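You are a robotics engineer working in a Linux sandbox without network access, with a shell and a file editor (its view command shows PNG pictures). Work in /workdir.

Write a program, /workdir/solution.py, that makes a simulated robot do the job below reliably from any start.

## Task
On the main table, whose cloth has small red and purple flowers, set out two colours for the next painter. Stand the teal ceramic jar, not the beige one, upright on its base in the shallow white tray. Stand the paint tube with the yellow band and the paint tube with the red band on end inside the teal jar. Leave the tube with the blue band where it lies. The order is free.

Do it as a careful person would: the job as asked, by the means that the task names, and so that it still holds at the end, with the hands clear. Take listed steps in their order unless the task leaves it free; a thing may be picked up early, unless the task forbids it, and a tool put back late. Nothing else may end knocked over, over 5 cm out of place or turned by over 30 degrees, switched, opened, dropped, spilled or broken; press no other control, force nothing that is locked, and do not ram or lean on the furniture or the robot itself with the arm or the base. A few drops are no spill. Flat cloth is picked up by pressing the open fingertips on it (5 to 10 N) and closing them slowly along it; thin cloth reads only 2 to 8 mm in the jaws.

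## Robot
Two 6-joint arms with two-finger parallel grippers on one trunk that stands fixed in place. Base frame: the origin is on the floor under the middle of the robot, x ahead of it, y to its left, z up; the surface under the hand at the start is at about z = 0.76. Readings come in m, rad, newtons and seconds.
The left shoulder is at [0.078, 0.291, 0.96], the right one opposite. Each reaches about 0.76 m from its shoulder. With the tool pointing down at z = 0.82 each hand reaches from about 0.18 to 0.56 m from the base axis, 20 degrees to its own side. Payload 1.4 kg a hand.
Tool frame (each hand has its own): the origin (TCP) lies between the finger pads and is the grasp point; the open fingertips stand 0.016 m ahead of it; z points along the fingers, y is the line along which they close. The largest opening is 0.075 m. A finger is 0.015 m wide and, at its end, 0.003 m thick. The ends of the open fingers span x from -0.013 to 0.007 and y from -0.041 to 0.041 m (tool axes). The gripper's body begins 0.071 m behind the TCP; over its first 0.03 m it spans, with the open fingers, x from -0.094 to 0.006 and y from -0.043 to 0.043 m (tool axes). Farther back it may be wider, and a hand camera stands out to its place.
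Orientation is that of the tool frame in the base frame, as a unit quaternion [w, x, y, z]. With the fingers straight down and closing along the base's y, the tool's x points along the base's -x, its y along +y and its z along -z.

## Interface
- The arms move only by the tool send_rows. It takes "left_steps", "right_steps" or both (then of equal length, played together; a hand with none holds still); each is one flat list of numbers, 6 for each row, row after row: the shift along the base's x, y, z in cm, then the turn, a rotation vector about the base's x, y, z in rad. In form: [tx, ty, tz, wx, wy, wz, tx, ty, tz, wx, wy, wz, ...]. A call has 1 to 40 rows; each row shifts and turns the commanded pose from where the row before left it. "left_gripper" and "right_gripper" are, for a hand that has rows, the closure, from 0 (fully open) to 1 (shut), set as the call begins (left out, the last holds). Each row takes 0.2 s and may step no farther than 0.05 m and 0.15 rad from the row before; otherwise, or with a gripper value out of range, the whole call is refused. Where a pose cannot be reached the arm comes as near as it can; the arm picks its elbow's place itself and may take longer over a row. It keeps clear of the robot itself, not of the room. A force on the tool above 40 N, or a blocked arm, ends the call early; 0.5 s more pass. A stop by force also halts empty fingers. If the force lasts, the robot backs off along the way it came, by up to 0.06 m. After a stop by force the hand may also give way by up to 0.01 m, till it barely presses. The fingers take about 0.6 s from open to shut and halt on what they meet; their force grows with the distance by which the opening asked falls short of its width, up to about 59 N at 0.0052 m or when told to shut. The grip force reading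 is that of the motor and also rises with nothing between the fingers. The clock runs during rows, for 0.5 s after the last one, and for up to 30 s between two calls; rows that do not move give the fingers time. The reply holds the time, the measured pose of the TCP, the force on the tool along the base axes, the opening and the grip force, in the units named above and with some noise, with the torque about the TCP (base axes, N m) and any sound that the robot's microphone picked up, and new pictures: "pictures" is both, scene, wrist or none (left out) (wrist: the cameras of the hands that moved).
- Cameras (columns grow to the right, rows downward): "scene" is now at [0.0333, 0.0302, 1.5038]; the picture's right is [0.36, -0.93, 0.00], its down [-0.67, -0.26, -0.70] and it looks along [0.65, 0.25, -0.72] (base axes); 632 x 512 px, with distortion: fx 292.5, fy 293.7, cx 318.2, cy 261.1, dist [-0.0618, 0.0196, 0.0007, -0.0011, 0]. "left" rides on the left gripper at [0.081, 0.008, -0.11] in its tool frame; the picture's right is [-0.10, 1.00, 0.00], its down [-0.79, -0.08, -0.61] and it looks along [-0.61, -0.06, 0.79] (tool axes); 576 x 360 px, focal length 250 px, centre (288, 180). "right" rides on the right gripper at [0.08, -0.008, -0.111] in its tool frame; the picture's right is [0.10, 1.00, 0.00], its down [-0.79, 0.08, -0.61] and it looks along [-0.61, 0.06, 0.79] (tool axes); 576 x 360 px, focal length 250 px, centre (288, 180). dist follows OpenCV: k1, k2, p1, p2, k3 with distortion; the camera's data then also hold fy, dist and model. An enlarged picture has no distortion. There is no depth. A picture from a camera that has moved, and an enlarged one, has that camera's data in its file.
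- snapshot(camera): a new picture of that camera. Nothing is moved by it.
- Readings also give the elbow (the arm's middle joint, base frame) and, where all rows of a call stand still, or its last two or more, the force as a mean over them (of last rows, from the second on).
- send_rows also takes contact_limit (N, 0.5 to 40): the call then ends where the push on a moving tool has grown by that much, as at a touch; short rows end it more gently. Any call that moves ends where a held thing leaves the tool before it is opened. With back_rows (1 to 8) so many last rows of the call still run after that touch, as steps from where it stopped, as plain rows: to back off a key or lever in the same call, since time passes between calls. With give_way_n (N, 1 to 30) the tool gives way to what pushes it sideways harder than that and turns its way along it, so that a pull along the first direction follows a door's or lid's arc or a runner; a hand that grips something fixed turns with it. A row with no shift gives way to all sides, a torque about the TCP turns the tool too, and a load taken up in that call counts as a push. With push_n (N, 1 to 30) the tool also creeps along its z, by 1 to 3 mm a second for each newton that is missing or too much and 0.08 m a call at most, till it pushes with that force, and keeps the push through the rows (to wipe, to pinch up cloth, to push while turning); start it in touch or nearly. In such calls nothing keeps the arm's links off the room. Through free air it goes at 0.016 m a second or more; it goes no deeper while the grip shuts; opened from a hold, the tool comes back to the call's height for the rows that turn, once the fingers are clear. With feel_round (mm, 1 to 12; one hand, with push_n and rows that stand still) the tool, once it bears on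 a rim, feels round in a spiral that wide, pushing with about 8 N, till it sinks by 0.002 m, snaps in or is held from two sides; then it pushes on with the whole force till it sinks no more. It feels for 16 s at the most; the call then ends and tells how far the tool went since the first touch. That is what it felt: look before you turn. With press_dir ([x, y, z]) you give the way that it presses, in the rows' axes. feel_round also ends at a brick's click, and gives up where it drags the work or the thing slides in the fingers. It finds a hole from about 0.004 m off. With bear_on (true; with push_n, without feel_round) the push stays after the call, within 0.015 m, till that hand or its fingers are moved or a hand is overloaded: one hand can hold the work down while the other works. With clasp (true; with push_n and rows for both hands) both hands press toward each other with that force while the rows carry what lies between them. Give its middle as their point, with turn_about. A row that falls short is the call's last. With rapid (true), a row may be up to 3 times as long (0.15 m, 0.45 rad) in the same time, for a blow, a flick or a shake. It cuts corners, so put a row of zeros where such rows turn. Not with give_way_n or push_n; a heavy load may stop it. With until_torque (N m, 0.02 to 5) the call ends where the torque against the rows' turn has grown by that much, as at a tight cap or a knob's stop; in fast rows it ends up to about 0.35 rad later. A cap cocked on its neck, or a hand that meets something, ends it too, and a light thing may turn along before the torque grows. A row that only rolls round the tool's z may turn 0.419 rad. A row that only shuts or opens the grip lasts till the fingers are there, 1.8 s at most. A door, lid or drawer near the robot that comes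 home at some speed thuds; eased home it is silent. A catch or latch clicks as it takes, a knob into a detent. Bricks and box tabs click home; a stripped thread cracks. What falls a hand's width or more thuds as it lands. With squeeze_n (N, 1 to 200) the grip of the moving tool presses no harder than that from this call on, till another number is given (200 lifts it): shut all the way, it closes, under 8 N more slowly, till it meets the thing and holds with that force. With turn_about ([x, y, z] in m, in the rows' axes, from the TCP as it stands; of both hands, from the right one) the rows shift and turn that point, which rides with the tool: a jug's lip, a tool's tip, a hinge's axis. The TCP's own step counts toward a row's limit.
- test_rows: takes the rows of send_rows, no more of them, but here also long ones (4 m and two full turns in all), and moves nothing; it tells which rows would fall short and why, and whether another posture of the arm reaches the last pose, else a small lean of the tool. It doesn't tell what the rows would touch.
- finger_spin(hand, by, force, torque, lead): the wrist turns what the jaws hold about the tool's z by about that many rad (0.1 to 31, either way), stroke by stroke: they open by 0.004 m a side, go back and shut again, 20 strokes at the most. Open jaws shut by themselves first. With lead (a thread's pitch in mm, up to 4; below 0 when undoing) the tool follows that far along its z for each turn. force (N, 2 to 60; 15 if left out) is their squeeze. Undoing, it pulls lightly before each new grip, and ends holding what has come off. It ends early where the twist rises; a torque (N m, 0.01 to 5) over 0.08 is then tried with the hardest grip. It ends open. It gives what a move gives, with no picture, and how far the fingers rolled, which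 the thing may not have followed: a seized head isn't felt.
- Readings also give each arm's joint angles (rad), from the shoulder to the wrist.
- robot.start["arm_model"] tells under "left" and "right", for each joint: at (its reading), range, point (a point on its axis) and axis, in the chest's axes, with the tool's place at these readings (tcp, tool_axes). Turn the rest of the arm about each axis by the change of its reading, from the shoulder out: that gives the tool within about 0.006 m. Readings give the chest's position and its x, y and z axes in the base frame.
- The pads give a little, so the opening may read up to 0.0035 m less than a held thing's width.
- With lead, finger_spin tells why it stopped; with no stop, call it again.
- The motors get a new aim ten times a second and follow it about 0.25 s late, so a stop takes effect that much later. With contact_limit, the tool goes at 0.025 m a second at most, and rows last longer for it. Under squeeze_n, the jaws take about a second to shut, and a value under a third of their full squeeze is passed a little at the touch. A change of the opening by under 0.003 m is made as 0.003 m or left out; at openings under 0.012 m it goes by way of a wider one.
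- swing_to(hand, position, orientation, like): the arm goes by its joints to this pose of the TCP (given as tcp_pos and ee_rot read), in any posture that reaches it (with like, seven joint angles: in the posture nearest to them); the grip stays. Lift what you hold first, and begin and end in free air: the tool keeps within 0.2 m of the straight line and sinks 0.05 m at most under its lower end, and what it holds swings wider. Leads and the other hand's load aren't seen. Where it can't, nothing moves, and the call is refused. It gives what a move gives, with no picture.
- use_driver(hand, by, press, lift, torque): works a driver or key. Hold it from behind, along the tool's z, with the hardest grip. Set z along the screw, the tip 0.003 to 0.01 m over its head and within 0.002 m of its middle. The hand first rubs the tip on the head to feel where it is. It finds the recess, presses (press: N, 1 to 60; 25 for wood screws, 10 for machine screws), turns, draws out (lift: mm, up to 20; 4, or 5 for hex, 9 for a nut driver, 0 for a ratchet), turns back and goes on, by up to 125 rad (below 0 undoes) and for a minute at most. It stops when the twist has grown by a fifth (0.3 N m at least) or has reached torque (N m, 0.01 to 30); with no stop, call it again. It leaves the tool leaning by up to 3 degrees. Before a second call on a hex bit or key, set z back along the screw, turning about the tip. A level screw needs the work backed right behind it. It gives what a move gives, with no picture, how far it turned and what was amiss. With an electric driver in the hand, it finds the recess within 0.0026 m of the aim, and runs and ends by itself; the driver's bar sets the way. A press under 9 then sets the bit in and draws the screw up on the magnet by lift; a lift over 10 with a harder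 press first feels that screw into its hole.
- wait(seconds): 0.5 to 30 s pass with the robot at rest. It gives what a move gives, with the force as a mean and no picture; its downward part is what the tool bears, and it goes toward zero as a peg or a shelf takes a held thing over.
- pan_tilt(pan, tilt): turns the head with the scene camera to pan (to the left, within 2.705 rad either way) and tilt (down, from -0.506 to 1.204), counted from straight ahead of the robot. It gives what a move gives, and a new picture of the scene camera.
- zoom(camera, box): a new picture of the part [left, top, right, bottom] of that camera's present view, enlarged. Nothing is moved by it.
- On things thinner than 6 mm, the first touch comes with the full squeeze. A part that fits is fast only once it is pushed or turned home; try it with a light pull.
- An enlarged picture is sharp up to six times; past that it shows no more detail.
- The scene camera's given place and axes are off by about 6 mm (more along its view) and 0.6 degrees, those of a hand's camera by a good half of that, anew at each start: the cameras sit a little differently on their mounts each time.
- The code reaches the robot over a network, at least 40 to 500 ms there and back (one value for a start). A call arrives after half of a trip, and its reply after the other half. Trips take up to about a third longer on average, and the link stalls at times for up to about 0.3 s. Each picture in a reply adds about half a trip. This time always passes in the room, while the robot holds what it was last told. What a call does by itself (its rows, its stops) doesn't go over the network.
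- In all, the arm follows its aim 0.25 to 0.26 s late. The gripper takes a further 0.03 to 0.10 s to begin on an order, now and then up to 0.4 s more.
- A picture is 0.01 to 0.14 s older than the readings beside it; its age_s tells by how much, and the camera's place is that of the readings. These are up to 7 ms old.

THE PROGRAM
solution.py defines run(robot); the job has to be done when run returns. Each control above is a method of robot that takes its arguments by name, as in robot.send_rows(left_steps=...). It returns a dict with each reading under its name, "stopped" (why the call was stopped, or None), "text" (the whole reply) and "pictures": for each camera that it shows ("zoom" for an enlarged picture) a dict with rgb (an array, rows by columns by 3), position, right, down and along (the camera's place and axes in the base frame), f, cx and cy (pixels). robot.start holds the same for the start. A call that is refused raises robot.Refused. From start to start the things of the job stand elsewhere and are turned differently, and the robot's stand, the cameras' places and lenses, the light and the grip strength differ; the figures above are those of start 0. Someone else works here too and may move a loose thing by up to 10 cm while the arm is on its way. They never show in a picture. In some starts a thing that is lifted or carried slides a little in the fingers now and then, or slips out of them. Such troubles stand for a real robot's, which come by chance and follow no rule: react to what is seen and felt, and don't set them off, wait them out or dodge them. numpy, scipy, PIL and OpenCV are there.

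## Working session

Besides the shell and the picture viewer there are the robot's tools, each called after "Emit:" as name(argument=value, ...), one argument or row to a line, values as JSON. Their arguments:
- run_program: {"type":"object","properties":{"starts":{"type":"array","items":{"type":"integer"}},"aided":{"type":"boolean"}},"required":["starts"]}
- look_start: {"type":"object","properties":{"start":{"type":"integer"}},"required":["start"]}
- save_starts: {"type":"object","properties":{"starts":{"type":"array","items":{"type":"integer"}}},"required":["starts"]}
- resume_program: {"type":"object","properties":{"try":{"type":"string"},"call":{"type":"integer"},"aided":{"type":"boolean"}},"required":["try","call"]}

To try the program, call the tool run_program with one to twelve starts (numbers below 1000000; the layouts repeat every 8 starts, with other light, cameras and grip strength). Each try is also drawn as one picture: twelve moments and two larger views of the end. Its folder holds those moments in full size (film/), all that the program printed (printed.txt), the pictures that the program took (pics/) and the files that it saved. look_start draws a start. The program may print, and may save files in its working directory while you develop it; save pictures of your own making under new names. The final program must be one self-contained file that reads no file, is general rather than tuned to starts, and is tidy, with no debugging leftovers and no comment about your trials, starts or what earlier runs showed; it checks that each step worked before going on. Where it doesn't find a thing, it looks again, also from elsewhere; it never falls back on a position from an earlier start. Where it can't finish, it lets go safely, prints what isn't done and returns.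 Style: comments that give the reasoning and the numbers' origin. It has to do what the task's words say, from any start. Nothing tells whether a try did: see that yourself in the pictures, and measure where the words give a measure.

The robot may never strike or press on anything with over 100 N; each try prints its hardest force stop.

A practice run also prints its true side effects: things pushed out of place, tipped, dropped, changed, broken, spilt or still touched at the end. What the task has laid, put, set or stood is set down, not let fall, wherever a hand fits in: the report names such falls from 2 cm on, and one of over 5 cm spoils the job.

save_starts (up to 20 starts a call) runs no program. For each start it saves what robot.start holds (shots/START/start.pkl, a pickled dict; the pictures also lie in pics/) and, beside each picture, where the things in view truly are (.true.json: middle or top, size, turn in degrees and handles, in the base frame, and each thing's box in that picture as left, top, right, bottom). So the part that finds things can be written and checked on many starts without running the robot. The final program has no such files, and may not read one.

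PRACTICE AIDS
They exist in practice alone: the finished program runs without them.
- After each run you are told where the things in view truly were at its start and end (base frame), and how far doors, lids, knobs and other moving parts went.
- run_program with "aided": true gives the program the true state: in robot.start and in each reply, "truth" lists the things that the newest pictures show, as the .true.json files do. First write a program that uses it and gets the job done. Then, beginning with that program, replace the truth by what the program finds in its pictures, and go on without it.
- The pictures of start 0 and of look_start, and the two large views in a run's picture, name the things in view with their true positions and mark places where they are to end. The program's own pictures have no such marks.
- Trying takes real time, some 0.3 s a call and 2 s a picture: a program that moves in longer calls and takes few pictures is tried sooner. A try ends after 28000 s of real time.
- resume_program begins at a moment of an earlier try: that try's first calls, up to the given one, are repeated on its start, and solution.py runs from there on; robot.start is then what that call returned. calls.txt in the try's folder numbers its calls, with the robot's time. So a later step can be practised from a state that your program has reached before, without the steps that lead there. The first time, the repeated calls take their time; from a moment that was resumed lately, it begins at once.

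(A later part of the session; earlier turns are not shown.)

```bash
cd /workdir && cat src/e_job.py
```

```text
# ---------------------------------------------------------------- the job

CARRY = 0.055     # height of the carried jar: over the tray's rim, though the arm droops by 2 cm
CRADLE = 0.033    # the opening that takes a tube's shoulder in, with 5 mm to spare on each side
GAP = 0.012       # under a tube as it is let go: any deeper, the fingers would fill the jar's mouth
STEPS = 24        # the job takes five steps; the others are for setbacks ...
PATIENCE = 5      # ... of which no more than this many may be alike


class Job(Body):

    def __init__(self, robot):
        self.jar, self.tray = Jar(), Tray()
        self.tubes = [Tube("yellow"), Tube("red")]
        super().__init__(robot, [self.jar, self.tray, *self.tubes, Tube("blue")])
        self.calibrated = False
        self.jar_home = None       # where the jar stood when it was lifted
        self.inside = []           # the tubes that stand in the jar ...
        self.caps = []             # ... and where their caps are

    # ------------------------------------------------------------ looking

    def park(self, *arms):
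        """Beside the robot and high, the hands hide nothing of the table from the head."""
        goals = {arm: Pose([0.25, 0.47 * arm.sign, 1.0], tool_axes(0.7 * arm.sign, 0.25))
                 for arm in arms or self.arms}
        for arm, goal in goals.items():
            if norm(goal.p - arm.tool().p) > 0.05:
                self.travel({arm: goal})

    def table_views(self):
        """Four enlarged pictures, of about 1 mm a pixel, cover all that the arms reach."""
        return [self.scene(np.array([x, y, TABLE]), 0.31)
                for x, y in ((0.75, 0.17), (0.75, -0.25), (0.38, 0.17), (0.38, -0.22))]

    def in_tray(self, point, margin=0.0):
        """Whether a point lies over the tray's floor, by a margin."""
        return self.tray.pose is not None and np.all(
            np.abs(self.tray.pose.inv()(point)[:2]) < Tray.INSIDE - margin)

    def resting(self, thing, pose):
        """The like pose in which the thing rests on the cloth, or on the tray's floor."""
        thing.pose = thing.level(pose)
        raised = thing is not self.tray and self.in_tray(thing.middle())
        return thing.pose.moved(UP * Tray.FLOOR * raised)

    def search(self, thing, views):
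        """Finds a thing that rests on the table or in the tray; its pose is None if it is not."""
        last, found = thing.pose, [(0.0, None)]
        for view in views:
            if last is not None and view.shows(view.project(last.p), 40):
                thing.pose = self.resting(thing, last)
                found.append((thing.fit([view], ON_TABLE), thing.pose))
        if max(f[0] for f in found) < 0.6:
            for view in views:
                for guess in thing.guesses(view):
                    thing.pose = self.resting(thing, guess)
                    if view.shows(view.project(thing.middle())):
                        found.append((thing.fit([view], ON_TABLE, thing.SEARCH), thing.pose))
        thing.quality, thing.pose = max(found, key=lambda f: f[0])
        if thing.quality < 0.42:
            thing.pose = None
        return thing.pose is not None

    def survey(self, views):
        """Finds all the things, and maps the cloth between them."""
        for thing in [self.tray, *(t for t in self.things if t is not self.tray)]:
            self.search(thing, views)
        self.cloth = Cloth(views)
        for thing in self.things:
            if thing.pose is not None:
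                self.cloth.cut_out(views[0], thing.pose(thing.corners()))
        print("  survey", *[f"{t.name[:3]} {(1000*t.middle()).round()} {np.degrees(bearing(t.pose.R[:,0])):.0f} {t.quality:.2f};" for t in self.things if t.pose is not None])

    def calibrate(self):
        """Maps the cloth, and finds by it the errors of the cameras' mounts and of the arms."""
        self.park()
        self.turn_head(0.0, 0.9)
        views = self.table_views()
        self.survey(views)
        shots = []
        looks = {arm: [View(self.robot.start["pictures"][arm.side])] for arm in self.arms}
        for x, y, z, azimuth, tilt in ((0.36, 0.17, 0.97, -0.3, 0.0), (0.45, 0.13, 0.97, -0.2, 0.55)):
            self.travel({arm: Pose([x, y * arm.sign, z], tool_axes(azimuth * arm.sign, tilt))
                         for arm in self.arms}, left_gripper=0.0, right_gripper=0.0)
            self.note(self.robot.wait(seconds=0.5))
            for arm in self.arms:
                view = self.hand_view(arm)
                looks[arm].append(view)
                if view.matches:
                    shots.append((arm, arm.reading, arm.q, view))
        for arm in self.arms:
            arm.fit_mount(looks[arm])
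            arm.sightings = []

        # Seen from a head that leans other than it is said to, the map is skewed, and the
        # hands' pictures do not quite fit it. The lean that makes them fit is the true one.
        eye, starts = self.overview.pose.p, [shot[3].pose for shot in shots]

        def misfit(x):
            gaps = [x[:2] / 0.02]
            for (*_, view), start, step in zip(shots, starts, x[2:].reshape(-1, 6)):
                view.pose = start.plus(step)
                rays = (view.matches[0] - eye) @ turn([x[0], x[1], 0]).T
                points = eye + rays * (TABLE - eye[2]) / rays[:, 2:]
                gaps.append((view.project(points) - view.matches[1]).ravel())
            return np.concatenate(gaps)

        x = least_squares(misfit, np.zeros(2 + 6 * len(shots)), loss="cauchy", f_scale=0.5,
                          x_scale=0.002).x
        misfit(x)
        self.correct_scene(views, [0, 0, 0, x[0], x[1], 0])
        # The head's height sets the map's scale; the tray's known size gives it.
        scale = 1.0
        if self.search(self.tray, views):
            best = min(views, key=lambda v: norm(v.project(self.tray.middle()) - np.divide(v.size, 2)))
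            scale = np.clip(self.tray.seen_scale(best) or 1.0, 0.97, 1.03)
        below = np.array([eye[0], eye[1], TABLE])
        self.correct_scene(views, [*((eye - below) * (1 / scale - 1)), 0, 0, 0])
        for arm, reading, q, view in shots:
            arm.sighted(Pose(below + (view.pose.p - below) / scale, view.pose.R), reading, q)
        self.survey(views)
        self.calibrated = True
        print("  scene", np.degrees(x[:2]).round(2), round(scale, 4), len(shots))

    def correct_scene(self, views, step):
        self.scene_error += step
        for view in views + [self.overview]:
            view.pose = view.pose.plus(np.array(step))

    def look_from_hands(self, thing):
        """Looks for a thing that the head does not see, with the hands' cameras."""
        for arm in self.arms:
            for x, y, azimuth in ((0.36, 0.15, -0.3), (0.45, 0.38, -0.3), (0.5, 0.02, 0.1)):
                self.travel({arm: Pose([x, y * arm.sign, 0.99], tool_axes(azimuth * arm.sign, 0.2))})
                if self.search(thing, [self.hand_view(arm)]):
                    self.park(arm)
                    return True
            self.park(arm)
        return False

    def nearest_arm(self, *things):
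        return min(self.arms, key=lambda arm: max(arm.distance(t.pose.p) for t in things))

    def other(self, arm):
        return self.arms[arm is self.arms[0]]

    def look_into_jar(self):
        """Looks down into the jar for the tubes' caps; their bands may be hidden from there."""
        jar, arm = self.jar, self.nearest_arm(self.jar)
        mouth = jar.pose(UP * Jar.HEIGHT)
        azimuth = arm.azimuth(mouth)
        # The camera looks past the fingers, so only a hand rolled aside lets it look down.
        R = tool_axes(azimuth, deg(30), deg(15) * arm.sign) @ turn(UP * deg(90) * arm.sign)
        eye = mouth + UP * 0.19 - 0.03 * heading(azimuth)
        self.travel({arm: Pose(eye - R @ arm.mount.p, R)}, **arm.opening(OPEN))
        view = self.hand_closeup(arm, self.hand_view(arm), mouth, 0.09)
        self.park(arm)
        jar.fit([view], ON_TABLE, 0.01)
        print("  peek", round(jar.quality, 2), [(1000 * (c - jar.pose.p)[:2]).round() for c in jar.caps(view)])
        return jar.caps(view)

    # ------------------------------------------------------------ the jar

    def rim_grip(self, arm, doubt):
        """The pose that pinches the jar's wall at one side, and its depth under the rim.

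        The jar is wider than the fingers open, so one finger goes into it. The farther off
        it stands, the flatter the hand has to lie. The fingers' straight edges then dip under
        the rim along a chord, which has to be short enough for the inner one to fit the curve.
        doubt: by how much the arm may reach farther than it seems so far.
        """
        mouth, offset = self.jar.pose(UP * Jar.HEIGHT), Jar.TOP - 0.004
        azimuth = arm.azimuth(mouth) + arm.sign * np.arcsin(offset / arm.distance(mouth))
        ahead = heading(azimuth)
        # From near to far: the tilt, the chord's ends past and before the wall's widest place, and
        # the elbow's least bend. Tips over 17 mm short of that place ride over the rim as they shut.
        stages = [(40, 0.011, 0.014, 0.8), (52, 0.017, 0.021, 0.8), (62, 0.017, 0.021, 0.8),
                  (65, 0.014, 0.023, 0.62), (75, 0.002, 0.03, 0.62), (76, -0.012, 0.037, 0.62),
                  (77, -0.012, 0.037, 0.48), (77, -0.017, 0.04, 0.48)]
        for tilt, past, before, bend in np.vstack([np.linspace(a, b, 8)
                                                   for a, b in zip(stages, stages[1:])]):
            depth = (past + before) / np.tan(deg(tilt))
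            corner = mouth + arm.sign * offset * np.cross(UP, ahead) + past * ahead - UP * depth
            R = tool_axes(azimuth, deg(tilt))
            grip = Pose(corner - R @ TIP_CORNER, R)
            if arm.reaches(grip, bend):
                break
        print("  tilt", round(tilt), round(past, 4), round(bend, 2), depth.round(4))
        if not arm.reaches(grip.moved(-doubt * ahead), bend):
            raise Retry("the jar is out of reach")
        return grip, depth

    def steer_by_jar(self, arm, doubt):
        """Takes the hand's true place from the jar: a flat hand's camera sees no cloth."""
        view, jar = self.hand_view(arm), self.jar
        known = jar.pose
        quality = jar.fit([view], (doubt, doubt, doubt / 2, 0, 0, 0), doubt)
        shift, jar.pose = known.p - jar.pose.p, known
        print("  jar seen", round(quality, 2), np.round(1000 * shift, 1), bool(view.matches), arm.q[2])
        if quality < 0.5 or norm(shift) > 0.03:
            raise Retry("the jar is not where it was")
        arm.sighted(view.pose.moved(shift), arm.reading, arm.q)

    def pinch_jar(self, arm):
        """Shuts the fingers on the jar's wall. Returns how deep they are under the rim."""
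        grip, depth = self.rim_grip(arm, 0.025)
        back = -heading(arm.azimuth(grip.p))
        # The first look is with a hand steep enough for its camera to show the whole jar.
        steeper = max(np.arccos(-grip.R[2, 2]) - deg(55), 0) * np.cross(back, UP)
        self.travel({arm: grip.moved(UP * 0.045 + back * 0.1, steeper)}, **arm.opening(0.045))
        for above, short, within in ((0.02, 0.06, 0.008), (0.014, 0.0, 0.005)):
            self.steer_by_jar(arm, 0.02)
            grip, depth = self.rim_grip(arm, 0.02)
            self.settle(arm, grip.moved(UP * (depth + above) + back * short), within)
        self.steer_by_jar(arm, 0.012)
        grip, depth = self.rim_grip(arm, 0.003)
        for _ in range(3):
            self.settle(arm, grip, 0.003, step=0.006, tries=3)
            self.steer_by_jar(arm, 0.006)
            miss = grip.p - arm.tool().p
            print("  miss", (1000 * miss).round(1))
            if norm(miss) < 0.007 and miss[2] > -depth / 4:
                break
        self.grip(arm, 0)
        print("  width", arm.width, arm.grip_force)
        if not 0.001 < arm.width < 0.02:
            raise Retry("the fingers missed the jar's wall")
        return depth

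    def drag_jar(self, arm):
        """Draws the jar 4 cm nearer, with its foot all but off the cloth; else it would tip."""
        back, start = -heading(arm.azimuth(arm.tool().p)), arm.tool()
        for way, lift in ((0.015, 0.008), (0.04, 0.008), (0.04, 0.002)):
            self.settle(arm, start.moved(back * way + UP * lift), 0.003, step=0.005, tries=3)
        self.grip(arm, 0.03)
        self.rise(arm, 0.05)

    def see_held_jar(self, arm):
        """The hand's camera tells how the jar hangs in the fingers, the head's where both are."""
        jar, view = self.jar, self.hand_view(arm)
        jar.pose = before = arm.tool() @ arm.hold
        if jar.fit([view], (0.005, 0.005, 0.005, 0.1, 0.1, 0), 0.014) > 0.5:
            arm.take(jar)
        print("  held", round(jar.quality, 2), (1000 * jar.pose.minus(before)).round(), arm.width)
        jar.pose = before = arm.tool() @ arm.hold
        scene = self.scene(jar.pose.p, 0.19)
        if jar.fit([scene], (0.02, 0.02, 0.001, 0.03, 0.03, 0), 0.02) > 0.5:
            arm.sighted(jar.pose @ arm.hold.inv() @ arm.mount, arm.reading, arm.q)
        print("  head", round(jar.quality, 2), (1000 * jar.pose.minus(before)).round(), jar.pose.p, jar.pose.R[:, 2])
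        return scene

    def jar_goal(self, arm, spot):
        """The tool's pose at which the held jar stands upright at a spot."""
        now = arm.tool() @ arm.hold
        swing = turn(UP * (arm.azimuth(spot) - arm.azimuth(now.p)))
        return Pose(spot, swing @ aligning(now.R[:, 2], UP) @ now.R) @ arm.hold.inv()

    def set_jar_down(self, arm, spot):
        goal = self.jar_goal(arm, spot)
        self.settle(arm, goal.moved(UP * 0.012), 0.005, step=0.008, tries=3)
        self.line(arm, goal, 0.004)
        # As the joints unwind the hand sinks, till the jar's whole weight is on its base.
        self.bear(arm, -Jar.WEIGHT)
        print("  down", (1000 * arm.tool().minus(goal)).round())
        self.jar.pose, arm.load = arm.tool() @ arm.hold, None
        self.grip(arm, 0.03)
        self.rise(arm, 0.06)

    def carry_jar(self, arm, spot):
        """Brings the held jar to above a spot."""
        self.see_held_jar(arm)
        self.rise(arm, TABLE + CARRY - self.jar.pose.p[2])
        self.settle(arm, self.jar_goal(arm, [*spot[:2], TABLE + CARRY]), 0.008, 0.015, tries=3)

    def put_jar_back(self, arm):
        self.carry_jar(arm, self.jar_home)
        self.set_jar_down(arm, self.jar_home)

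    def jar_to_tray(self, arm):
        """Sets the held jar down in the middle of the tray, once that is seen to lie under it."""
        tray = self.tray
        for _ in range(3):
            known = tray.pose
            self.carry_jar(arm, known.p)
            if not self.search(tray, [self.see_held_jar(arm)]):
                tray.pose = known
                if not self.search(tray, self.table_views()):
                    break
            print("  tray", tray.quality, tray.pose.p)
< truncated lines 291-384 >
...m, picker):
        """Lays the held tube on the free cloth before the robot, pointing away from picker.

        Held by its end it has to go down aslant and on edge, or the hand would meet the table.
        """
        tube, hand = arm.load, np.vstack([finger_points(0.04), BODY])
        spots = [np.array([x, y, 0]) for y in (-0.04, 0.04, -0.12, 0.12) for x in (0.39, 0.43)]
        for (slope, roll), swing, spot in itertools.product(
                deg([(0, 0), (8, 0), (-8, 0), (16, 90), (16, -90), (30, 90), (30, -90)]),
                deg([0, 30, -30, 60, -60, 90, -90, 135, -135, 180]), spots):
            pose = (tube.lying(spot, picker.azimuth(spot) + np.pi + swing)
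                    @ Pose(R=turn([0, -slope, 0]) @ turn([roll, 0, 0])))
            pose = pose.moved(UP * (TABLE + 0.002 - pose(tube.corners())[:, 2].min()))
            goal = pose @ arm.hold.inv()
            if (goal(hand)[:, 2].min() > TABLE and arm.reaches(goal)
                    and arm.reaches(goal.moved(UP * 0.06))
                    and self.clearance(goal(arm.points_at_risk())) > 0.025):
                break
        else:
            raise Retry(f"there is no room to lay the {tube.name} down")
        print("  lay", np.degrees([slope, roll, swing]).round(), spot)
        self.travel({arm: goal.moved(UP * 0.06)})
        self.hand_view(arm)
        self.settle(arm, goal, 0.003, step=0.008, tries=3)
        tube.pose, arm.load = pose, None
        self.grip(arm, 0.04)
        self.back_off(arm)

    @staticmethod
    def shoulder_grip(rake, flip, short=0.0):
        """The pose, in the tube's frame, that holds it from the cap's end, 12 mm past the shoulder.

        One finger is under the tube and one on top; flip (1 or -1) tells which.
        """
        R = np.c_[[0, -flip, 0], flip * UP, [-1, 0, 0]] @ turn([0, -rake, 0])
        # The hand is so high that the lower finger all but touches the shoulder.
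        return Pose([Tube.SHOULDER - 0.012 + short, 0, CRADLE / 2 - Tube.RADIUS - 0.001] - R @ TIP, R)

    def offer(self, giver, taker):
        """A pose of the tube, aslant on its crimp, that suits both arms, and the taker's grip.

        Raked by 25 degrees the fingers fit the jar's mouth best; a far jar asks for more.
        """
        spot = self.jar.pose(UP * 0.09)
        for rake in deg(np.arange(25, 44, 2)):
            R = tool_axes(taker.azimuth(spot), rake)
            if taker.reaches(Pose(spot - R @ TIP, R), 0.7):
                break
        giving_hand = giver.hold.inv()(np.vstack([finger_points(0.046), BODY]))
        for flip in (taker.sign, -taker.sign):
            grip = self.shoulder_grip(rake, flip)
            gap = cKDTree(giving_hand).query(grip(BODY))[0].min()
            print("  hands", flip, gap)
            if gap < 0.015:
                continue
            hands = np.vstack([giving_hand, grip(np.vstack([finger_points(CRADLE), BODY]))])
            for slope, swing, x, y in itertools.product(deg([28, 36]), (0.0, 0.4, -0.4),
                                                        (0.42, 0.37), (-0.04, 0.04, -0.12)):
                foot = np.array([x, y * taker.sign, TABLE + Tube.REST * np.cos(slope)])
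                yaw = taker.azimuth(foot) + np.pi + swing
                pose = Pose(foot, turn(UP * yaw) @ turn([0, -slope, 0]))
                if (self.clearance(pose(hands)) > 0.03 and pose(hands)[:, 2].min() > TABLE + 0.015
                        and giver.reaches(pose @ giver.hold.inv(), 0.8)
                        and all(taker.reaches(pose @ self.shoulder_grip(rake, flip, short), 0.8)
                                for short in (0, 0.07))):
                    print("  offer", np.degrees([rake, slope]).round(), flip, swing, x, y)
                    return pose, (rake, flip)
        return None

    def hand_over(self, giver, taker, offered, style):
        """The other hand takes the tube from its end: only so does it reach the jar's floor.

        Two hands' squeezes together would burst it. So the giver leans it from the cloth onto
        the taker's lower finger, and lets go before the taker shuts.
        """
        tube = giver.load
        self.travel({giver: offered.moved(UP * 0.035) @ giver.hold.inv()})

        self.see_held_tube(giver)
        for _ in range(4):
            self.settle(giver, offered @ giver.hold.inv(), 0.0015, 0.008, tries=3)
            self.see_held_tube(giver)
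            print("  foot", (1000 * (tube.pose.p - offered.p)).round(1))
            if tube.pose.p[2] - offered.p[2] < 0.0015:
                break
            offered = Pose([*tube.pose.p[:2], offered.p[2] - 0.0005], tube.pose.R)
        leaning = tube.pose

        def cradle(short=0.0):
            # The giver hides the band from this side; the cap shows a shift, but no turn.
            tube.pose, whole = leaning, self.hand_view(taker)
            tube.fit([self.hand_closeup(taker, whole, tube.pose([Tube.SHOULDER, 0, 0]), 0.06)],
                     (0.002, 0.002, 0.002, 0, 0, 0), 0.006)
            print("  cap", round(tube.quality, 2), (1000 * (tube.pose.p - leaning.p)).round(1), bool(whole.matches))
            if tube.quality < 0.4:
                raise Retry(f"the {tube.name} has shifted in the fingers")
            return tube.pose @ self.shoulder_grip(*style, short)

        self.travel({taker: leaning @ self.shoulder_grip(*style, 0.07)}, **taker.opening(CRADLE))
        self.settle(taker, cradle(0.038), 0.002, 0.008)
        self.home_in(taker, cradle, 0.002)
        giver.load = None
        self.grip(giver, 0.046)
        self.pinch(taker, tube, 2 * Tube.RADIUS + 0.002)
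        self.back_off(giver)
        self.park(giver)
        self.rise(taker, 0.04)

    def hanging(self, arm, foot, lean):
        """The tool's pose that has the held tube's flat end at foot, and its cap to one side.

        High up, where the arm's reach is shorter, the cap has to lean to the robot as well.
        """
        azimuth = arm.azimuth(foot)
        for back in deg(np.arange(0, 30, 2)):
            R = tool_axes(azimuth, deg(25))
            axis = turn(UP * azimuth) @ [-np.tan(back), np.tan(lean), 1]
            R = aligning(R @ arm.hold.R[:, 0], axis) @ R
            pose = Pose(foot - R @ arm.hold.p, R)
            if arm.reaches(pose, 0.7):
                return pose
        raise Retry("the jar is out of reach")

    def into_jar(self, arm, height):
        """The tool's pose on the way down into the jar, with the tube so high above its floor.

        The first tube's foot comes down in the middle, so that it leans little on whichever
        wall it tips to. The second's passes halfway between that foot and the other wall.
        The tube leans as it must for the fingers to end in the middle of the mouth.
        """
        jar, left = self.jar, heading(arm.azimuth(self.jar.pose.p) + np.pi / 2)
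        aside = -np.copysign(0.016, (self.caps[0] - jar.pose.p) @ left) if self.caps else 0.0
        foot = jar.pose(UP * (Jar.FLOOR + GAP))
        hand = np.vstack([finger_points(arm.width + 0.005), arm.hold(arm.load.corners())])
        shifts = np.array(list(itertools.product(*[np.arange(-0.025, 0.025, 0.001)] * 2, [0])))
        lean, shift = 0.0, np.zeros(3)
        for _ in range(3):
            lean += (shift @ left - aside) / Jar.HEIGHT
            points = self.hanging(arm, foot, lean)(hand) - jar.pose.p
            points = points[points[:, 2] < Jar.HEIGHT + 0.003]
            excess = norm((points + shifts[:, None])[..., :2], axis=2) - jar.radius(points[:, 2])
            shift = shifts[excess.max(1).argmin()]
        print("  aim", np.degrees(lean).round(1), (1000 * shift).round(), round(1000 * excess.max(1).min() + 3, 1))
        return self.hanging(arm, foot + shift + UP * (height - GAP), lean)

    def insert(self, arm):
        tube, jar = arm.load, self.jar
        self.see_held_tube(arm)
        self.travel({arm: self.into_jar(arm, Jar.HEIGHT + 0.035)})
        for height, within in ((Jar.HEIGHT + 0.008, 0.006), (0.07, 0.003), (0.04, 0.002), (GAP, 0.003)):
            known = jar.pose
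            view = self.see_held_tube(arm) if height > 0.05 else self.hand_view(arm)
            quality = jar.fit([view], ON_TABLE, 0.01)
            print("  jar", round(quality, 2), (1000 * (jar.pose.p - known.p)).round(1), bool(view.matches))
            if quality < 0.25:
                jar.pose, arm.sure = known, False      # the tube is laid down for a new look
                raise Retry("the jar is not where it was")
            print("  miss", self.settle(arm, self.into_jar(arm, height), within, 0.008, tries=3), arm.q[2])
        self.hand_view(arm)
        print("  foot", (1000 * ((arm.tool() @ arm.hold).p - jar.pose.p)).round(1))
        print("  hold", (1000 * arm.hold([Tube.SHOULDER, 0, 0])).round(1), arm.hold.R[:, 0])
        self.inside.append(tube)
        tube.pose = arm.load = None
        self.grip(arm, arm.width + 0.005)
        self.rise(arm, 0.07, 0.008)

    def fetch_tube(self, tube):
        """Picks a tube up as the handover needs it; failing that, in any way that is open."""
        taker = self.nearest_arm(self.jar)
        best = (0.0, None, None)
        for arm, reverse in itertools.product((self.other(taker), taker), (False, True)):
            gap, style = self.choose_tube_grip(arm, tube, reverse)
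            best = max(best, (gap, style, arm), key=lambda b: b[0])
            if gap > 0.004:
                break
        _, style, arm = best
        if style is None:
            raise Retry(f"no hand can get at the {tube.name}")
        self.pick_tube(arm, tube, style)
        return arm

    def stand_tube(self, holder):
        """Brings the held tube into the jar, or else lays it where it can be gripped better."""
        taker = self.nearest_arm(self.jar)
        giver = self.other(taker)
        if not holder.sure:
            return self.lay_tube(holder, giver)
        by_its_end = holder.hold.R[2, 0] < -0.7
        if not by_its_end:
            offer = holder is giver and self.offer(giver, taker)
            if not offer:
                return self.lay_tube(holder, giver)
            self.hand_over(giver, taker, *offer)
            holder = taker
        self.insert(holder)

    # ------------------------------------------------------------ the whole

    def holder(self):
        return next((arm for arm in self.arms if arm.load), None)

    def jar_placed(self):
        return self.jar.pose is not None and self.in_tray(self.jar.pose.p, Jar.FOOT)

    def take_stock(self):
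        """Notes which tubes are in the jar: those not on the table, if it shows as many caps."""
        gone = [tube for tube in self.tubes if tube.pose is None]
        self.caps = self.look_into_jar() if gone else []
        if len(self.caps) < len(gone):       # one may have fallen where the head does not see it
            gone = [tube for tube in gone if not self.look_from_hands(tube)]
        self.inside = sorted(gone, key=lambda tube: tube not in self.inside)[:len(self.caps)]

    def step(self):
        """Looks at the table and does the next thing. True if there is nothing left to do."""
        if not self.calibrated:
            return self.calibrate()
        holder = self.holder()
        if holder:
            return self.jar_to_tray(holder) if holder.load is self.jar else self.stand_tube(holder)
        self.park()
        self.survey(self.table_views())
        for thing in (self.tray, self.jar):
            if thing.pose is None and not self.look_from_hands(thing):
                raise Retry(f"the {thing.name} is not to be seen")
        if not self.jar_placed():
            return self.move_jar()
        self.take_stock()
        for tube in self.tubes:
            if tube.pose is not None:
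                return self.stand_tube(self.fetch_tube(tube))
        if len(self.inside) < len(self.tubes):
            raise Retry("a tube is seen neither on the table nor in the jar")
        return True

    def recover(self):
        """After a setback: notes what has slipped, and brings the hands out into free air."""
        self.note(self.robot.wait(seconds=1.0))
        for arm in self.arms:
            print("  recover", arm.side, arm.load and arm.load.name, arm.width, arm.grip_force, arm.tool().p)
            if arm.load and not arm.holds():
                arm.load.pose = arm.load = None
            # A tube that has slid to a slacker hold is laid down: tightening may crush it.
            arm.sure = arm.sure and arm.grip_force > 3
            if not arm.load and arm.width < 0.03:
                self.grip(arm, min(arm.width + 0.02, 0.03))
        for arm in sorted(self.arms, key=lambda arm: arm.load is not None):
            tool = arm.tool().p
            if arm.load is self.jar:
                continue
            if not arm.load and norm(tool - self.other(arm).tool().p) < 0.12:
                self.back_off(arm)
                self.park(arm)
            elif arm.load and norm((tool - self.jar.pose.p)[:2]) < Jar.TOP:
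                for height in (0.07, Jar.HEIGHT + 0.008, Jar.HEIGHT + 0.035):
                    if (arm.tool() @ arm.hold).p[2] < TABLE + height:
                        self.settle(arm, self.into_jar(arm, height), 0.008, tries=3)
            elif tool[2] < TABLE + (0.06 if arm.load else Jar.HEIGHT + 0.04):
                self.rise(arm, 0.04 if arm.load else 0.07)

    def let_go(self):
        """Sets down whatever is held and takes the hands away."""
        holder = self.holder()
        if holder and holder.load is self.jar:
            self.put_jar_back(holder)
        elif holder:
            self.lay_tube(holder, holder)
        self.park()
        return True

    def persist(self, action, rounds):
        """Repeats an action, recovering from its setbacks, till it tells that it is through."""
        setbacks, shaken = [], True
        for _ in range(rounds):
            try:
                if shaken and self.calibrated:
                    self.recover()
                shaken = False
                if action():
                    return True
            # The last two come from a picture that defeats a fit.
            except (Retry, self.robot.Refused, ValueError, cv2.error) as trouble:
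                print("Setback:", trouble)
                setbacks.append(str(trouble))
                shaken = True
                if setbacks.count(str(trouble)) == PATIENCE:
                    break
        return False

    def work(self):
        if self.persist(self.step, STEPS):
            print("Done: the teal jar stands in the tray, with both tubes in it.")
            return
        self.persist(self.let_go, PATIENCE)
        undone = [] if self.jar_placed() else ["the teal jar is not in the tray"]
        undone += [f"the {t.name} is not in the jar" for t in self.tubes if t not in self.inside]
        print("Not done:", "; ".join(undone) or "the last check of the jar")


def run(robot):
    Job(robot).work()
```

```bash
cd /workdir && sed -n 278,390p src/e_job.py
```

```text
        self.set_jar_down(arm, self.jar_home)

    def jar_to_tray(self, arm):
        """Sets the held jar down in the middle of the tray, once that is seen to lie under it."""
        tray = self.tray
        for _ in range(3):
            known = tray.pose
            self.carry_jar(arm, known.p)
            if not self.search(tray, [self.see_held_jar(arm)]):
                tray.pose = known
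                if not self.search(tray, self.table_views()):
                    break
            print("  tray", tray.quality, tray.pose.p)
            if norm(tray.pose.p - known.p) < 0.02:
                return self.set_jar_down(arm, tray.pose(UP * Tray.FLOOR))
        self.put_jar_back(arm)
        raise Retry("the tray is not where it was")

    def move_jar(self):
        arm = self.nearest_arm(self.jar, self.tray)
        # The jar's weight levers it out of a shallow hold, such as a stretched arm has to take.
        if self.pinch_jar(arm) < 0.012:
            return self.drag_jar(arm)
        arm.take(self.jar)
        self.jar_home = self.jar.pose.p
        self.bear(arm, Jar.WEIGHT)
        self.rise(arm, CARRY)
        self.jar_to_tray(arm)

    # ------------------------------------------------------------ the tubes

    @staticmethod
    def tube_grip(tube, tilt, side, reverse, opening):
        """The pose that takes a lying tube by its band, where it balances.

        The fingers go as deep as leaves their lowest corner 2 mm above the tube's underside.
        None, if they then do not get past its axis.
        """
        R = tool_axes(bearing(-tube.pose.R[:, 0]) + np.pi * reverse, tilt, side)
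        drop = -((finger_points(opening) - [0, 0, TIP[2]]) @ R[2]).min()
        bite = (0.007 - drop) / -R[2, 2]
        return Pose(tube.middle() - R @ [0, 0, TIP[2] - bite], R) if bite > 0 else None

    def choose_tube_grip(self, arm, tube, reverse):
        """The plainest grip that is in reach and clear of other things, and its clearance."""
        best = (0.0, None)
        angles = itertools.product(np.arange(-12, 45, 4), np.arange(-18, 19, 6))
        for tilt, side in deg(sorted(angles, key=lambda a: abs(a[0] - 14) + 2.5 * abs(a[1]))):
            for opening in (0.044, 0.034):
                style = (tilt, side, reverse, opening)
                grip = self.tube_grip(tube, *style)
                if grip is None:
                    continue
                if not (arm.reaches(grip, 0.75) and arm.reaches(grip.moved(UP * 0.07), 0.5)):
                    break
                gap = self.clearance(grip(np.vstack([finger_points(opening), BODY])), [tube])
                if gap > 0.005:
                    return gap, style
                best = max(best, (gap, style), key=lambda b: b[0])
        return best

    def pick_tube(self, arm, tube, style):
        print("  style", arm.side, np.degrees(style[:2]).round(), style[2:])
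        self.travel({arm: self.tube_grip(tube, *style).moved(UP * 0.07)}, **arm.opening(style[3]))

        def aim():
            before, whole = tube.middle(), self.hand_view(arm)
            quality = tube.fit([self.hand_closeup(arm, whole, before, 0.07)], ON_TABLE)
            print("  tube seen", round(quality, 2), np.round(1000 * (tube.middle() - before), 1), bool(whole.matches))
            if quality < 0.35:
                raise Retry(f"the {tube.name} is not where it was")
            # Along the tube 4 mm do not matter, and close views disagree by nearly as much.
            slide = (tube.middle() - before) @ tube.pose.R[:, 0]
            if abs(slide) < 0.004 and whole.matches:
                tube.pose = tube.pose @ Pose([-slide, 0, 0])
            return self.tube_grip(tube, *style)

        self.settle(arm, aim().moved(UP * 0.026), 0.0025, 0.008)
        self.home_in(arm, aim, 0.002)
        self.pinch(arm, tube, 0.0285)      # the band is 28 mm wide at its far edge
        self.rise(arm, 0.06)

    def see_held_tube(self, arm):
        """Fits the tube in the air, to the pictures of the head and of the hand that holds it."""
        tube, whole = arm.load, self.hand_view(arm)
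        tube.pose = before = arm.tool() @ arm.hold
        views = [self.scene(tube.middle(), 0.08), self.hand_closeup(arm, whole, tube.middle(), 0.09)]
        found = [(0.0, before)]
        # It may have slid along its axis, or swung about the line between the pads.
        for swing, slide in itertools.product(deg([0, -20, 20]), (0, -0.012, 0.012)):
            pivot = Pose(TIP) @ Pose(R=turn([0, swing, 0])) @ Pose(-TIP)
            tube.pose = arm.tool() @ pivot @ arm.hold @ Pose([slide, 0, 0])
            tube.fit(views, (0.01, 0.01, 0.01, 0.15, 0.15, 0.15), 0.012)
            if abs(arm.off_middle(tube)) < 0.005:
                found.append((tube.quality, tube.pose))
                if tube.quality > 0.6:
                    break
        quality, tube.pose = max(found, key=lambda f: f[0])
        change = tube.pose.minus(before)
        print("  in air", round(quality, 2), len(found), np.round(1000 * change[:3], 1), np.round(np.degrees(change[3:]), 1), bool(whole.matches), arm.width, arm.grip_force, (1000 * arm.off_middle(tube)).round(1))
        if quality < 0.45 or arm.grip_force < 2.5:
            arm.sure = False
            raise Retry(f"the {tube.name} is not as it should be in the fingers")
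        arm.take(tube)
        return whole

    def lay_tube(self, arm, picker):
        """Lays the held tube on the free cloth before the robot, pointing away from picker.

        Held by its end it has to go down aslant and on edge, or the hand would meet the table.
        """
        tube, hand = arm.load, np.vstack([finger_points(0.04), BODY])
        spots = [np.array([x, y, 0]) for y in (-0.04, 0.04, -0.12, 0.12) for x in (0.39, 0.43)]
```

```bash
cd /workdir && cat show.sh; ls runs/084_start45; cut -c1-200 runs/084_start45/out.txt | head -150
```

```text
# show.sh RUN FROM TO
grep -v "route\|hands\|offer" runs/$1/out.txt | sed 's/; the commanded.*one)*//' | awk -v a=$2 -v b=$3 '{n=$NF; gsub(/[][]/,"",n); if (n+0>=a && n+0<=b) print}' | cut -c1-190
calls.txt
film
film.png
log.pkl
out.txt
pics
printed.txt
solution.py
  route left 0 [0.1 0.1 0.1]   [0]
  route right 0 [0.1 0.1 0.1]   [1]
  survey tea [787. 231. 826.] -2 0.58; whi [583. 227. 772.] 90 0.51; yel [518.  13. 769.] -175 0.77; red [518. -37. 769.] 178 0.94; blu [518. -87. 769.] 171 0.95;   [7]
  route left 0 [0.1 0.1 0.1]   [7]
  route right 0 [0.1 0.1 0.1]   [7]
  route left 0 [0.1 0.1 0.1]   [11]
  route right 0 [0.1 0.1 0.1]   [11]
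  mount left [ 2.3 -2.5 -2.8]   [15]
  mount right [-0.5  0.5  6.4]   [15]
  survey tea [786. 226. 826.] -2 0.56; whi [582. 229. 772.] 91 0.51; yel [518.   9. 769.] -175 0.77; red [518. -41. 769.] 179 0.95; blu [519. -91. 769.] 171 0.94;   [15]
  scene [-0.32 -0.  ] 1.0 4   [15]
  route left 0 [0.1 0.1 0.1]   [15]
  route right 0 [0.1 0.1 0.1]   [16]
  survey tea [786. 226. 826.] -2 0.56; whi [583. 229. 772.] 91 0.44; yel [518.   9. 769.] -175 0.78; red [518. -41. 769.] 178 0.93; blu [519. -91. 769.] 171 0.93;   [21]
  tilt 69 0.0089 0.62 0.0132   [21]
  route left 0 [0.1   0.061 0.061]   [21]
  jar seen 0.9 [ 3.3 -3.1 -4.7] True 1.168   [23]
  tilt 66 0.0123 0.62 0.0158   [23]
  jar seen 0.84 [ 0.4 -0.1  0.8] False 1.271   [25]
  tilt 66 0.0123 0.62 0.0158   [25]
  jar seen 0.83 [ 3.2 -1.1 -0.1] False 0.599   [27]
  tilt 66 0.0123 0.62 0.0158   [27]
  jar seen 0.89 [ 0.6 -1.9  0.3] False 0.693   [29]
  miss [-1.8  3.3 -2.8]   [29]
  width 0.006 50.7   [30]
  held 0.83 [  3.   1.  -2.  32. -34.  -0.] 0.0057   [34]
  head 0.73 [-24.  -6.  17.  -7.  64.   0.] [0.7441 0.2254 0.8324] [ 0.0343 -0.0332  0.9989]   [35]
  held 0.93 [-1.  0. -0. -1.  3. -0.] 0.0057   [39]
  head 0.67 [-12.  -4.  11. -13.  74.   0.] [0.5718 0.2266 0.8335] [0.0625 0.01   0.998 ]   [40]
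  tray 0.48 [0.5822 0.2297 0.76  ]   [40]
  down [  6.  -2.  13. -14. -49.   0.]   [43]
  route left 0 [0.058 0.057 0.1  ]   [46]
  survey tea [607. 232. 828.] 3 0.67; whi [613. 192. 772.] 1 0.58; yel [518.   9. 769.] -175 0.78; red [518. -41. 769.] 178 0.91; blu [519. -91. 769.] 171 0.93;   [51]
  tilt 40 0.011 0.8 0.0298   [51]
  route left 0 [0.1   0.047 0.047]   [51]
  jar seen 0.82 [ 5.4 -2.7 -5.6] True 1.902   [53]
  tilt 40 0.011 0.8 0.0298   [53]
  jar seen 0.74 [ 1.6 -2.6 -5.9] True 1.625   [55]
  tilt 40 0.011 0.8 0.0298   [55]
  jar seen 0.68 [ 2.6 -3.4 -6.8] True 1.283   [57]
  tilt 40 0.011 0.8 0.0298   [57]
  jar seen 0.86 [ 2.6 -3.  -4.7] True 1.389   [60]
  miss [-0.2  2.4 -1. ]   [60]
  width 0.006 50.7   [61]
  held 0.78 [  6.  -0.  -0.  28. -46.  -0.] 0.006   [65]
  head 0.69 [-13.  -7.  10.   5. 127.  -0.] [0.5999 0.2316 0.8426] [ 0.0695 -0.0454  0.9965]   [66]
  held 0.8 [-2.  1.  0. 18. 30. -0.] 0.006   [70]
  head 0.73 [-14.  -9.  13.  -8.  77.  -0.] [0.5991 0.1916 0.8324] [ 0.0623 -0.0163  0.9979]   [71]
  tray 0.49 [0.5833 0.2225 0.76  ]   [71]
  held 0.75 [ 0. -0. -0. -2. -8.  0.] 0.006   [72]
  head 0.73 [-14.  -8.  13.  -6.  87.  -0.] [0.5994 0.1916 0.8319] [ 0.0652 -0.0165  0.9977]   [73]
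  held 0.8 [  2.  -1.  -0.  -8. -19.   0.] 0.006   [76]
  head 0.67 [-13.  -7.  11.  -3. 114.  -0.] [0.5727 0.2162 0.8247] [0.0787 0.0014 0.9969]   [77]
  tray 0.48 [0.5829 0.2225 0.76  ]   [77]
  down [ 1. -2.  7.  1. 17.  5.]   [82]
  route left 0 [0.048 0.048 0.1  ]   [85]
  survey tea [591. 225. 828.] 9 0.60; whi [613. 192. 772.] 1 0.57; yel [518.   9. 769.] -175 0.78; red [518. -41. 769.] 178 0.93; blu [519. -91. 769.] 171 0.93;   [90]
  tilt 40 0.011 0.8 0.0298   [90]
  route left 0 [0.1   0.042 0.042]   [90]
  jar seen 0.87 [ 5.9 -2.7 -6.1] True 1.944   [92]
  tilt 40 0.011 0.8 0.0298   [92]
  jar seen 0.73 [ 2.6 -3.  -6.2] True 1.717   [94]
  tilt 40 0.011 0.8 0.0298   [94]
  jar seen 0.72 [ 3.3 -3.4 -6.7] True 1.428   [96]
  tilt 40 0.011 0.8 0.0298   [96]
  jar seen 0.86 [ 3.  -3.5 -4.8] True 1.482   [99]
  miss [ 0.8  0.1 -4.4]   [99]
  width 0.0057 51.3   [100]
  held 0.86 [  7.   0.  -1.  38. -38.   0.] 0.0057   [104]
  head 0.63 [-10.  -7.  10.  26.  -7.   0.] [0.5862 0.225  0.8349] [-0.0511 -0.0741  0.9959]   [105]
  held 0.86 [-1.  1.  0.  6. 11.  0.] 0.0057   [109]
  head 0.71 [-15.  -9.  13. -18.  95.   0.] [0.6115 0.1942 0.82  ] [0.0713 0.0255 0.9971]   [110]
  tray 0.49 [0.5856 0.2222 0.76  ]   [110]
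  held 0.85 [ 0. -0. -0. -0. -0. -0.] 0.0057   [111]
  head 0.75 [-16.  -9.  14. -20.  87.   0.] [0.6108 0.1938 0.8208] [0.0634 0.0275 0.9976]   [112]
  held 0.86 [  0.  -1.  -0. -12.  -7.  -0.] 0.0057   [115]
  head 0.71 [-13.  -7.  11.  -1. 103.   0.] [0.5742 0.2153 0.82  ] [0.0848 0.0114 0.9963]   [116]
  tray 0.49 [0.5854 0.2222 0.76  ]   [116]
  down [-1. -1.  7.  2. 17. 11.]   [121]
  route left 0 [0.036 0.036 0.1  ]   [123]
  survey tea [590. 226. 828.] 6 0.62; whi [615. 192. 772.] 1 0.60; yel [518.   9. 769.] -175 0.79; red [518. -41. 769.] 178 0.91; blu [519. -91. 769.] 171 0.93;   [128]
  tilt 40 0.011 0.8 0.0298   [128]
  route left 0 [0.1   0.044 0.044]   [128]
  jar seen 0.88 [ 5.5 -3.2 -5.8] True 1.939   [130]
  tilt 40 0.011 0.8 0.0298   [130]
  jar seen 0.71 [ 2.5 -2.7 -6.1] True 1.719   [132]
  tilt 40 0.011 0.8 0.0298   [132]
  jar seen 0.71 [ 3.3 -3.5 -6.7] True 1.421   [134]
  tilt 40 0.011 0.8 0.0298   [134]
  jar seen 0.87 [ 2.8 -3.1 -4.8] True 1.484   [137]
  miss [-0.1  0.1 -3.4]   [137]
  width 0.0057 50.7   [138]
  held 0.77 [  5.  -2.  -1.  -3. -13.  -0.] 0.0057   [142]
  head 0.72 [-14.  -9.  13.   1.  86.   0.] [0.58   0.2246 0.8399] [ 0.0637 -0.0174  0.9978]   [143]
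  held 0.72 [-0.  1.  0. 10. -1. -0.] 0.0057   [147]
  head 0.72 [-14.  -8.  13. -10.  86.  -0.] [0.6094 0.1921 0.8249] [ 0.0205 -0.0049  0.9998]   [148]
  tray 0.47 [0.5871 0.2225 0.76  ]   [148]
  held 0.7 [-0.  0. -0.  2.  2.  0.] 0.0057   [149]
  head 0.73 [-14.  -9.  13. -12.  81.   0.] [0.609  0.192  0.8252] [ 0.0175 -0.0048  0.9998]   [150]
  held 0.82 [ 1. -1. -0. -6. -6.  0.] 0.0057   [153]
  head 0.63 [ -8.  -6.   9.  27. -15.  -0.] [0.5839 0.2199 0.8155] [-0.0487 -0.0309  0.9983]   [154]
  tray 0.49 [0.587  0.2226 0.76  ]   [154]
  down [  6.   1.  11. -13. -26.  -2.]   [158]
  route left 0 [0.048 0.048 0.1  ]   [161]
  survey tea [606. 226. 828.] 4 0.66; whi [587. 222. 772.] 90 0.51; yel [518.   9. 769.] -175 0.78; red [518. -41. 769.] 178 0.93; blu [519. -91. 769.] 171 0.93;   [166]
  style right [16.  0.] (False, 0.044)   [166]
  route right 0 [0.1   0.059 0.059]   [166]
  tube seen 0.93 [0.1 0.6 0. ] True   [169]
  tube seen 0.99 [0.6 0.1 0. ] True   [176]
  off [ 3.8  4.8 30.6]   [176]
  tube seen 0.82 [1.  0.4 0. ] True   [183]
  off [ 3.  3. -0.]   [183]
  tube seen 0.62 [1.  0.2 0. ] True   [190]
  off [-2.7 -1.7 -0.9]   [190]
  tube seen 0.69 [0.9 0.2 0. ] True   [196]
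  off [ 1.4 -0.7 -0.8]   [196]
  pinch 0.0291 0.1   [199]
  pinch 0.0278 4.8   [202]
  hands 1 0.020429319848368852   [204]
  offer [25. 28.] 1 0.0 0.42 -0.04   [204]
  route right 0.04 [0.064 0.037 0.037]   [204]
  in air 0.83 2 [-1.9  0.3  2.6] [ 1.  -2.8 -3. ] True 0.0278 4.7 0.3   [208]
  in air 0.84 2 [ 1.1 -1.3  4.3] [-3.4 -5.  -0.3] True 0.0278 4.5 -0.0   [213]
  foot [ 3.  -0.6  5.3]   [213]
  in air 0.87 2 [2.4 0.  6. ] [-6.9 -5.   1.8] True 0.0278 4.6 0.7   [219]
  foot [3.8 0.7 6.1]   [219]
  in air 0.92 2 [ 1.2 -0.8  7.1] [-8.3 -6.   0.5] True 0.0278 4.9 0.9   [224]
  foot [ 0.  -0.6  7. ]   [224]
  in air 0.86 2 [0.1 0.7 3.6] [ 0.6 -4.1  0.6] True 0.0278 5.0 0.7   [230]
  foot [0.2 0.8 7.6]   [230]
  route left 0.14 [ 0.1   -0.09  -0.088]   [230]
  stopped stopped in row 26 (left hand): the force on the tool passed its limit at 50 N (the readings are from after the stop); the commanded pose is now the measured one   [231]
Setback: a move ended early (stopped in row 26 (left hand): the force on the tool passed its limit at 50 N (the readings are from after the stop); the commanded pose is now the measured one)   [231]
  recover left None 0.0325 0.0 [0.4434 0.2515 0.7909]   [232]
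  recover right yellow tube 0.0281 4.7 [ 0.3902 -0.008   0.7839]   [232]
  hands 1 0.07689112015106113   [234]
  offer [25. 28.] 1 0.0 0.37 -0.12   [234]
  route right 0 [0.039 0.035 0.036]   [234]
  in air 0.9 2 [-1.   0.1 -1.4] [ 1.6 -0.8 -1.4] True 0.0281 5.0 0.5   [238]
  in air 0.91 2 [ 1.5 -1.3  4.7] [-5.3 -4.3  0.4] True 0.0281 5.2 0.5   [244]
  foot [ 2.4 -1.7  6. ]   [244]
  in air 0.95 2 [ 1.5 -1.3  7.1] [-7.1 -5.8  0.3] True 0.0278 5.2 0.7   [249]
  foot [ 1.9 -1.2  7.8]   [249]
  in air 0.85 2 [ 0.8 -0.3  9.8] [-14.   -2.1   1.2] True 0.0278 5.4 0.7   [253]
  foot [-0.4 -0.6  9.7]   [253]
  in air 0.87 2 [ 1.  -0.1  3.2] [-1.8 -1.3  0.9] True 0.0281 5.9 0.6   [259]
  foot [-1.   1.6  9.9]   [259]
  route left 0.14 [ 0.087 -0.107 -0.107]   [259]
  stopped stopped in row 24 (left hand): the force on the tool passed its limit at 40 N (the readings are from after the stop); the commanded pose is now the measured one   [260]
Setback: a move ended early (stopped in row 24 (left hand): the force on the tool passed its limit at 40 N (the readings are from after the stop); the commanded pose is now the measured one)   [260]
```

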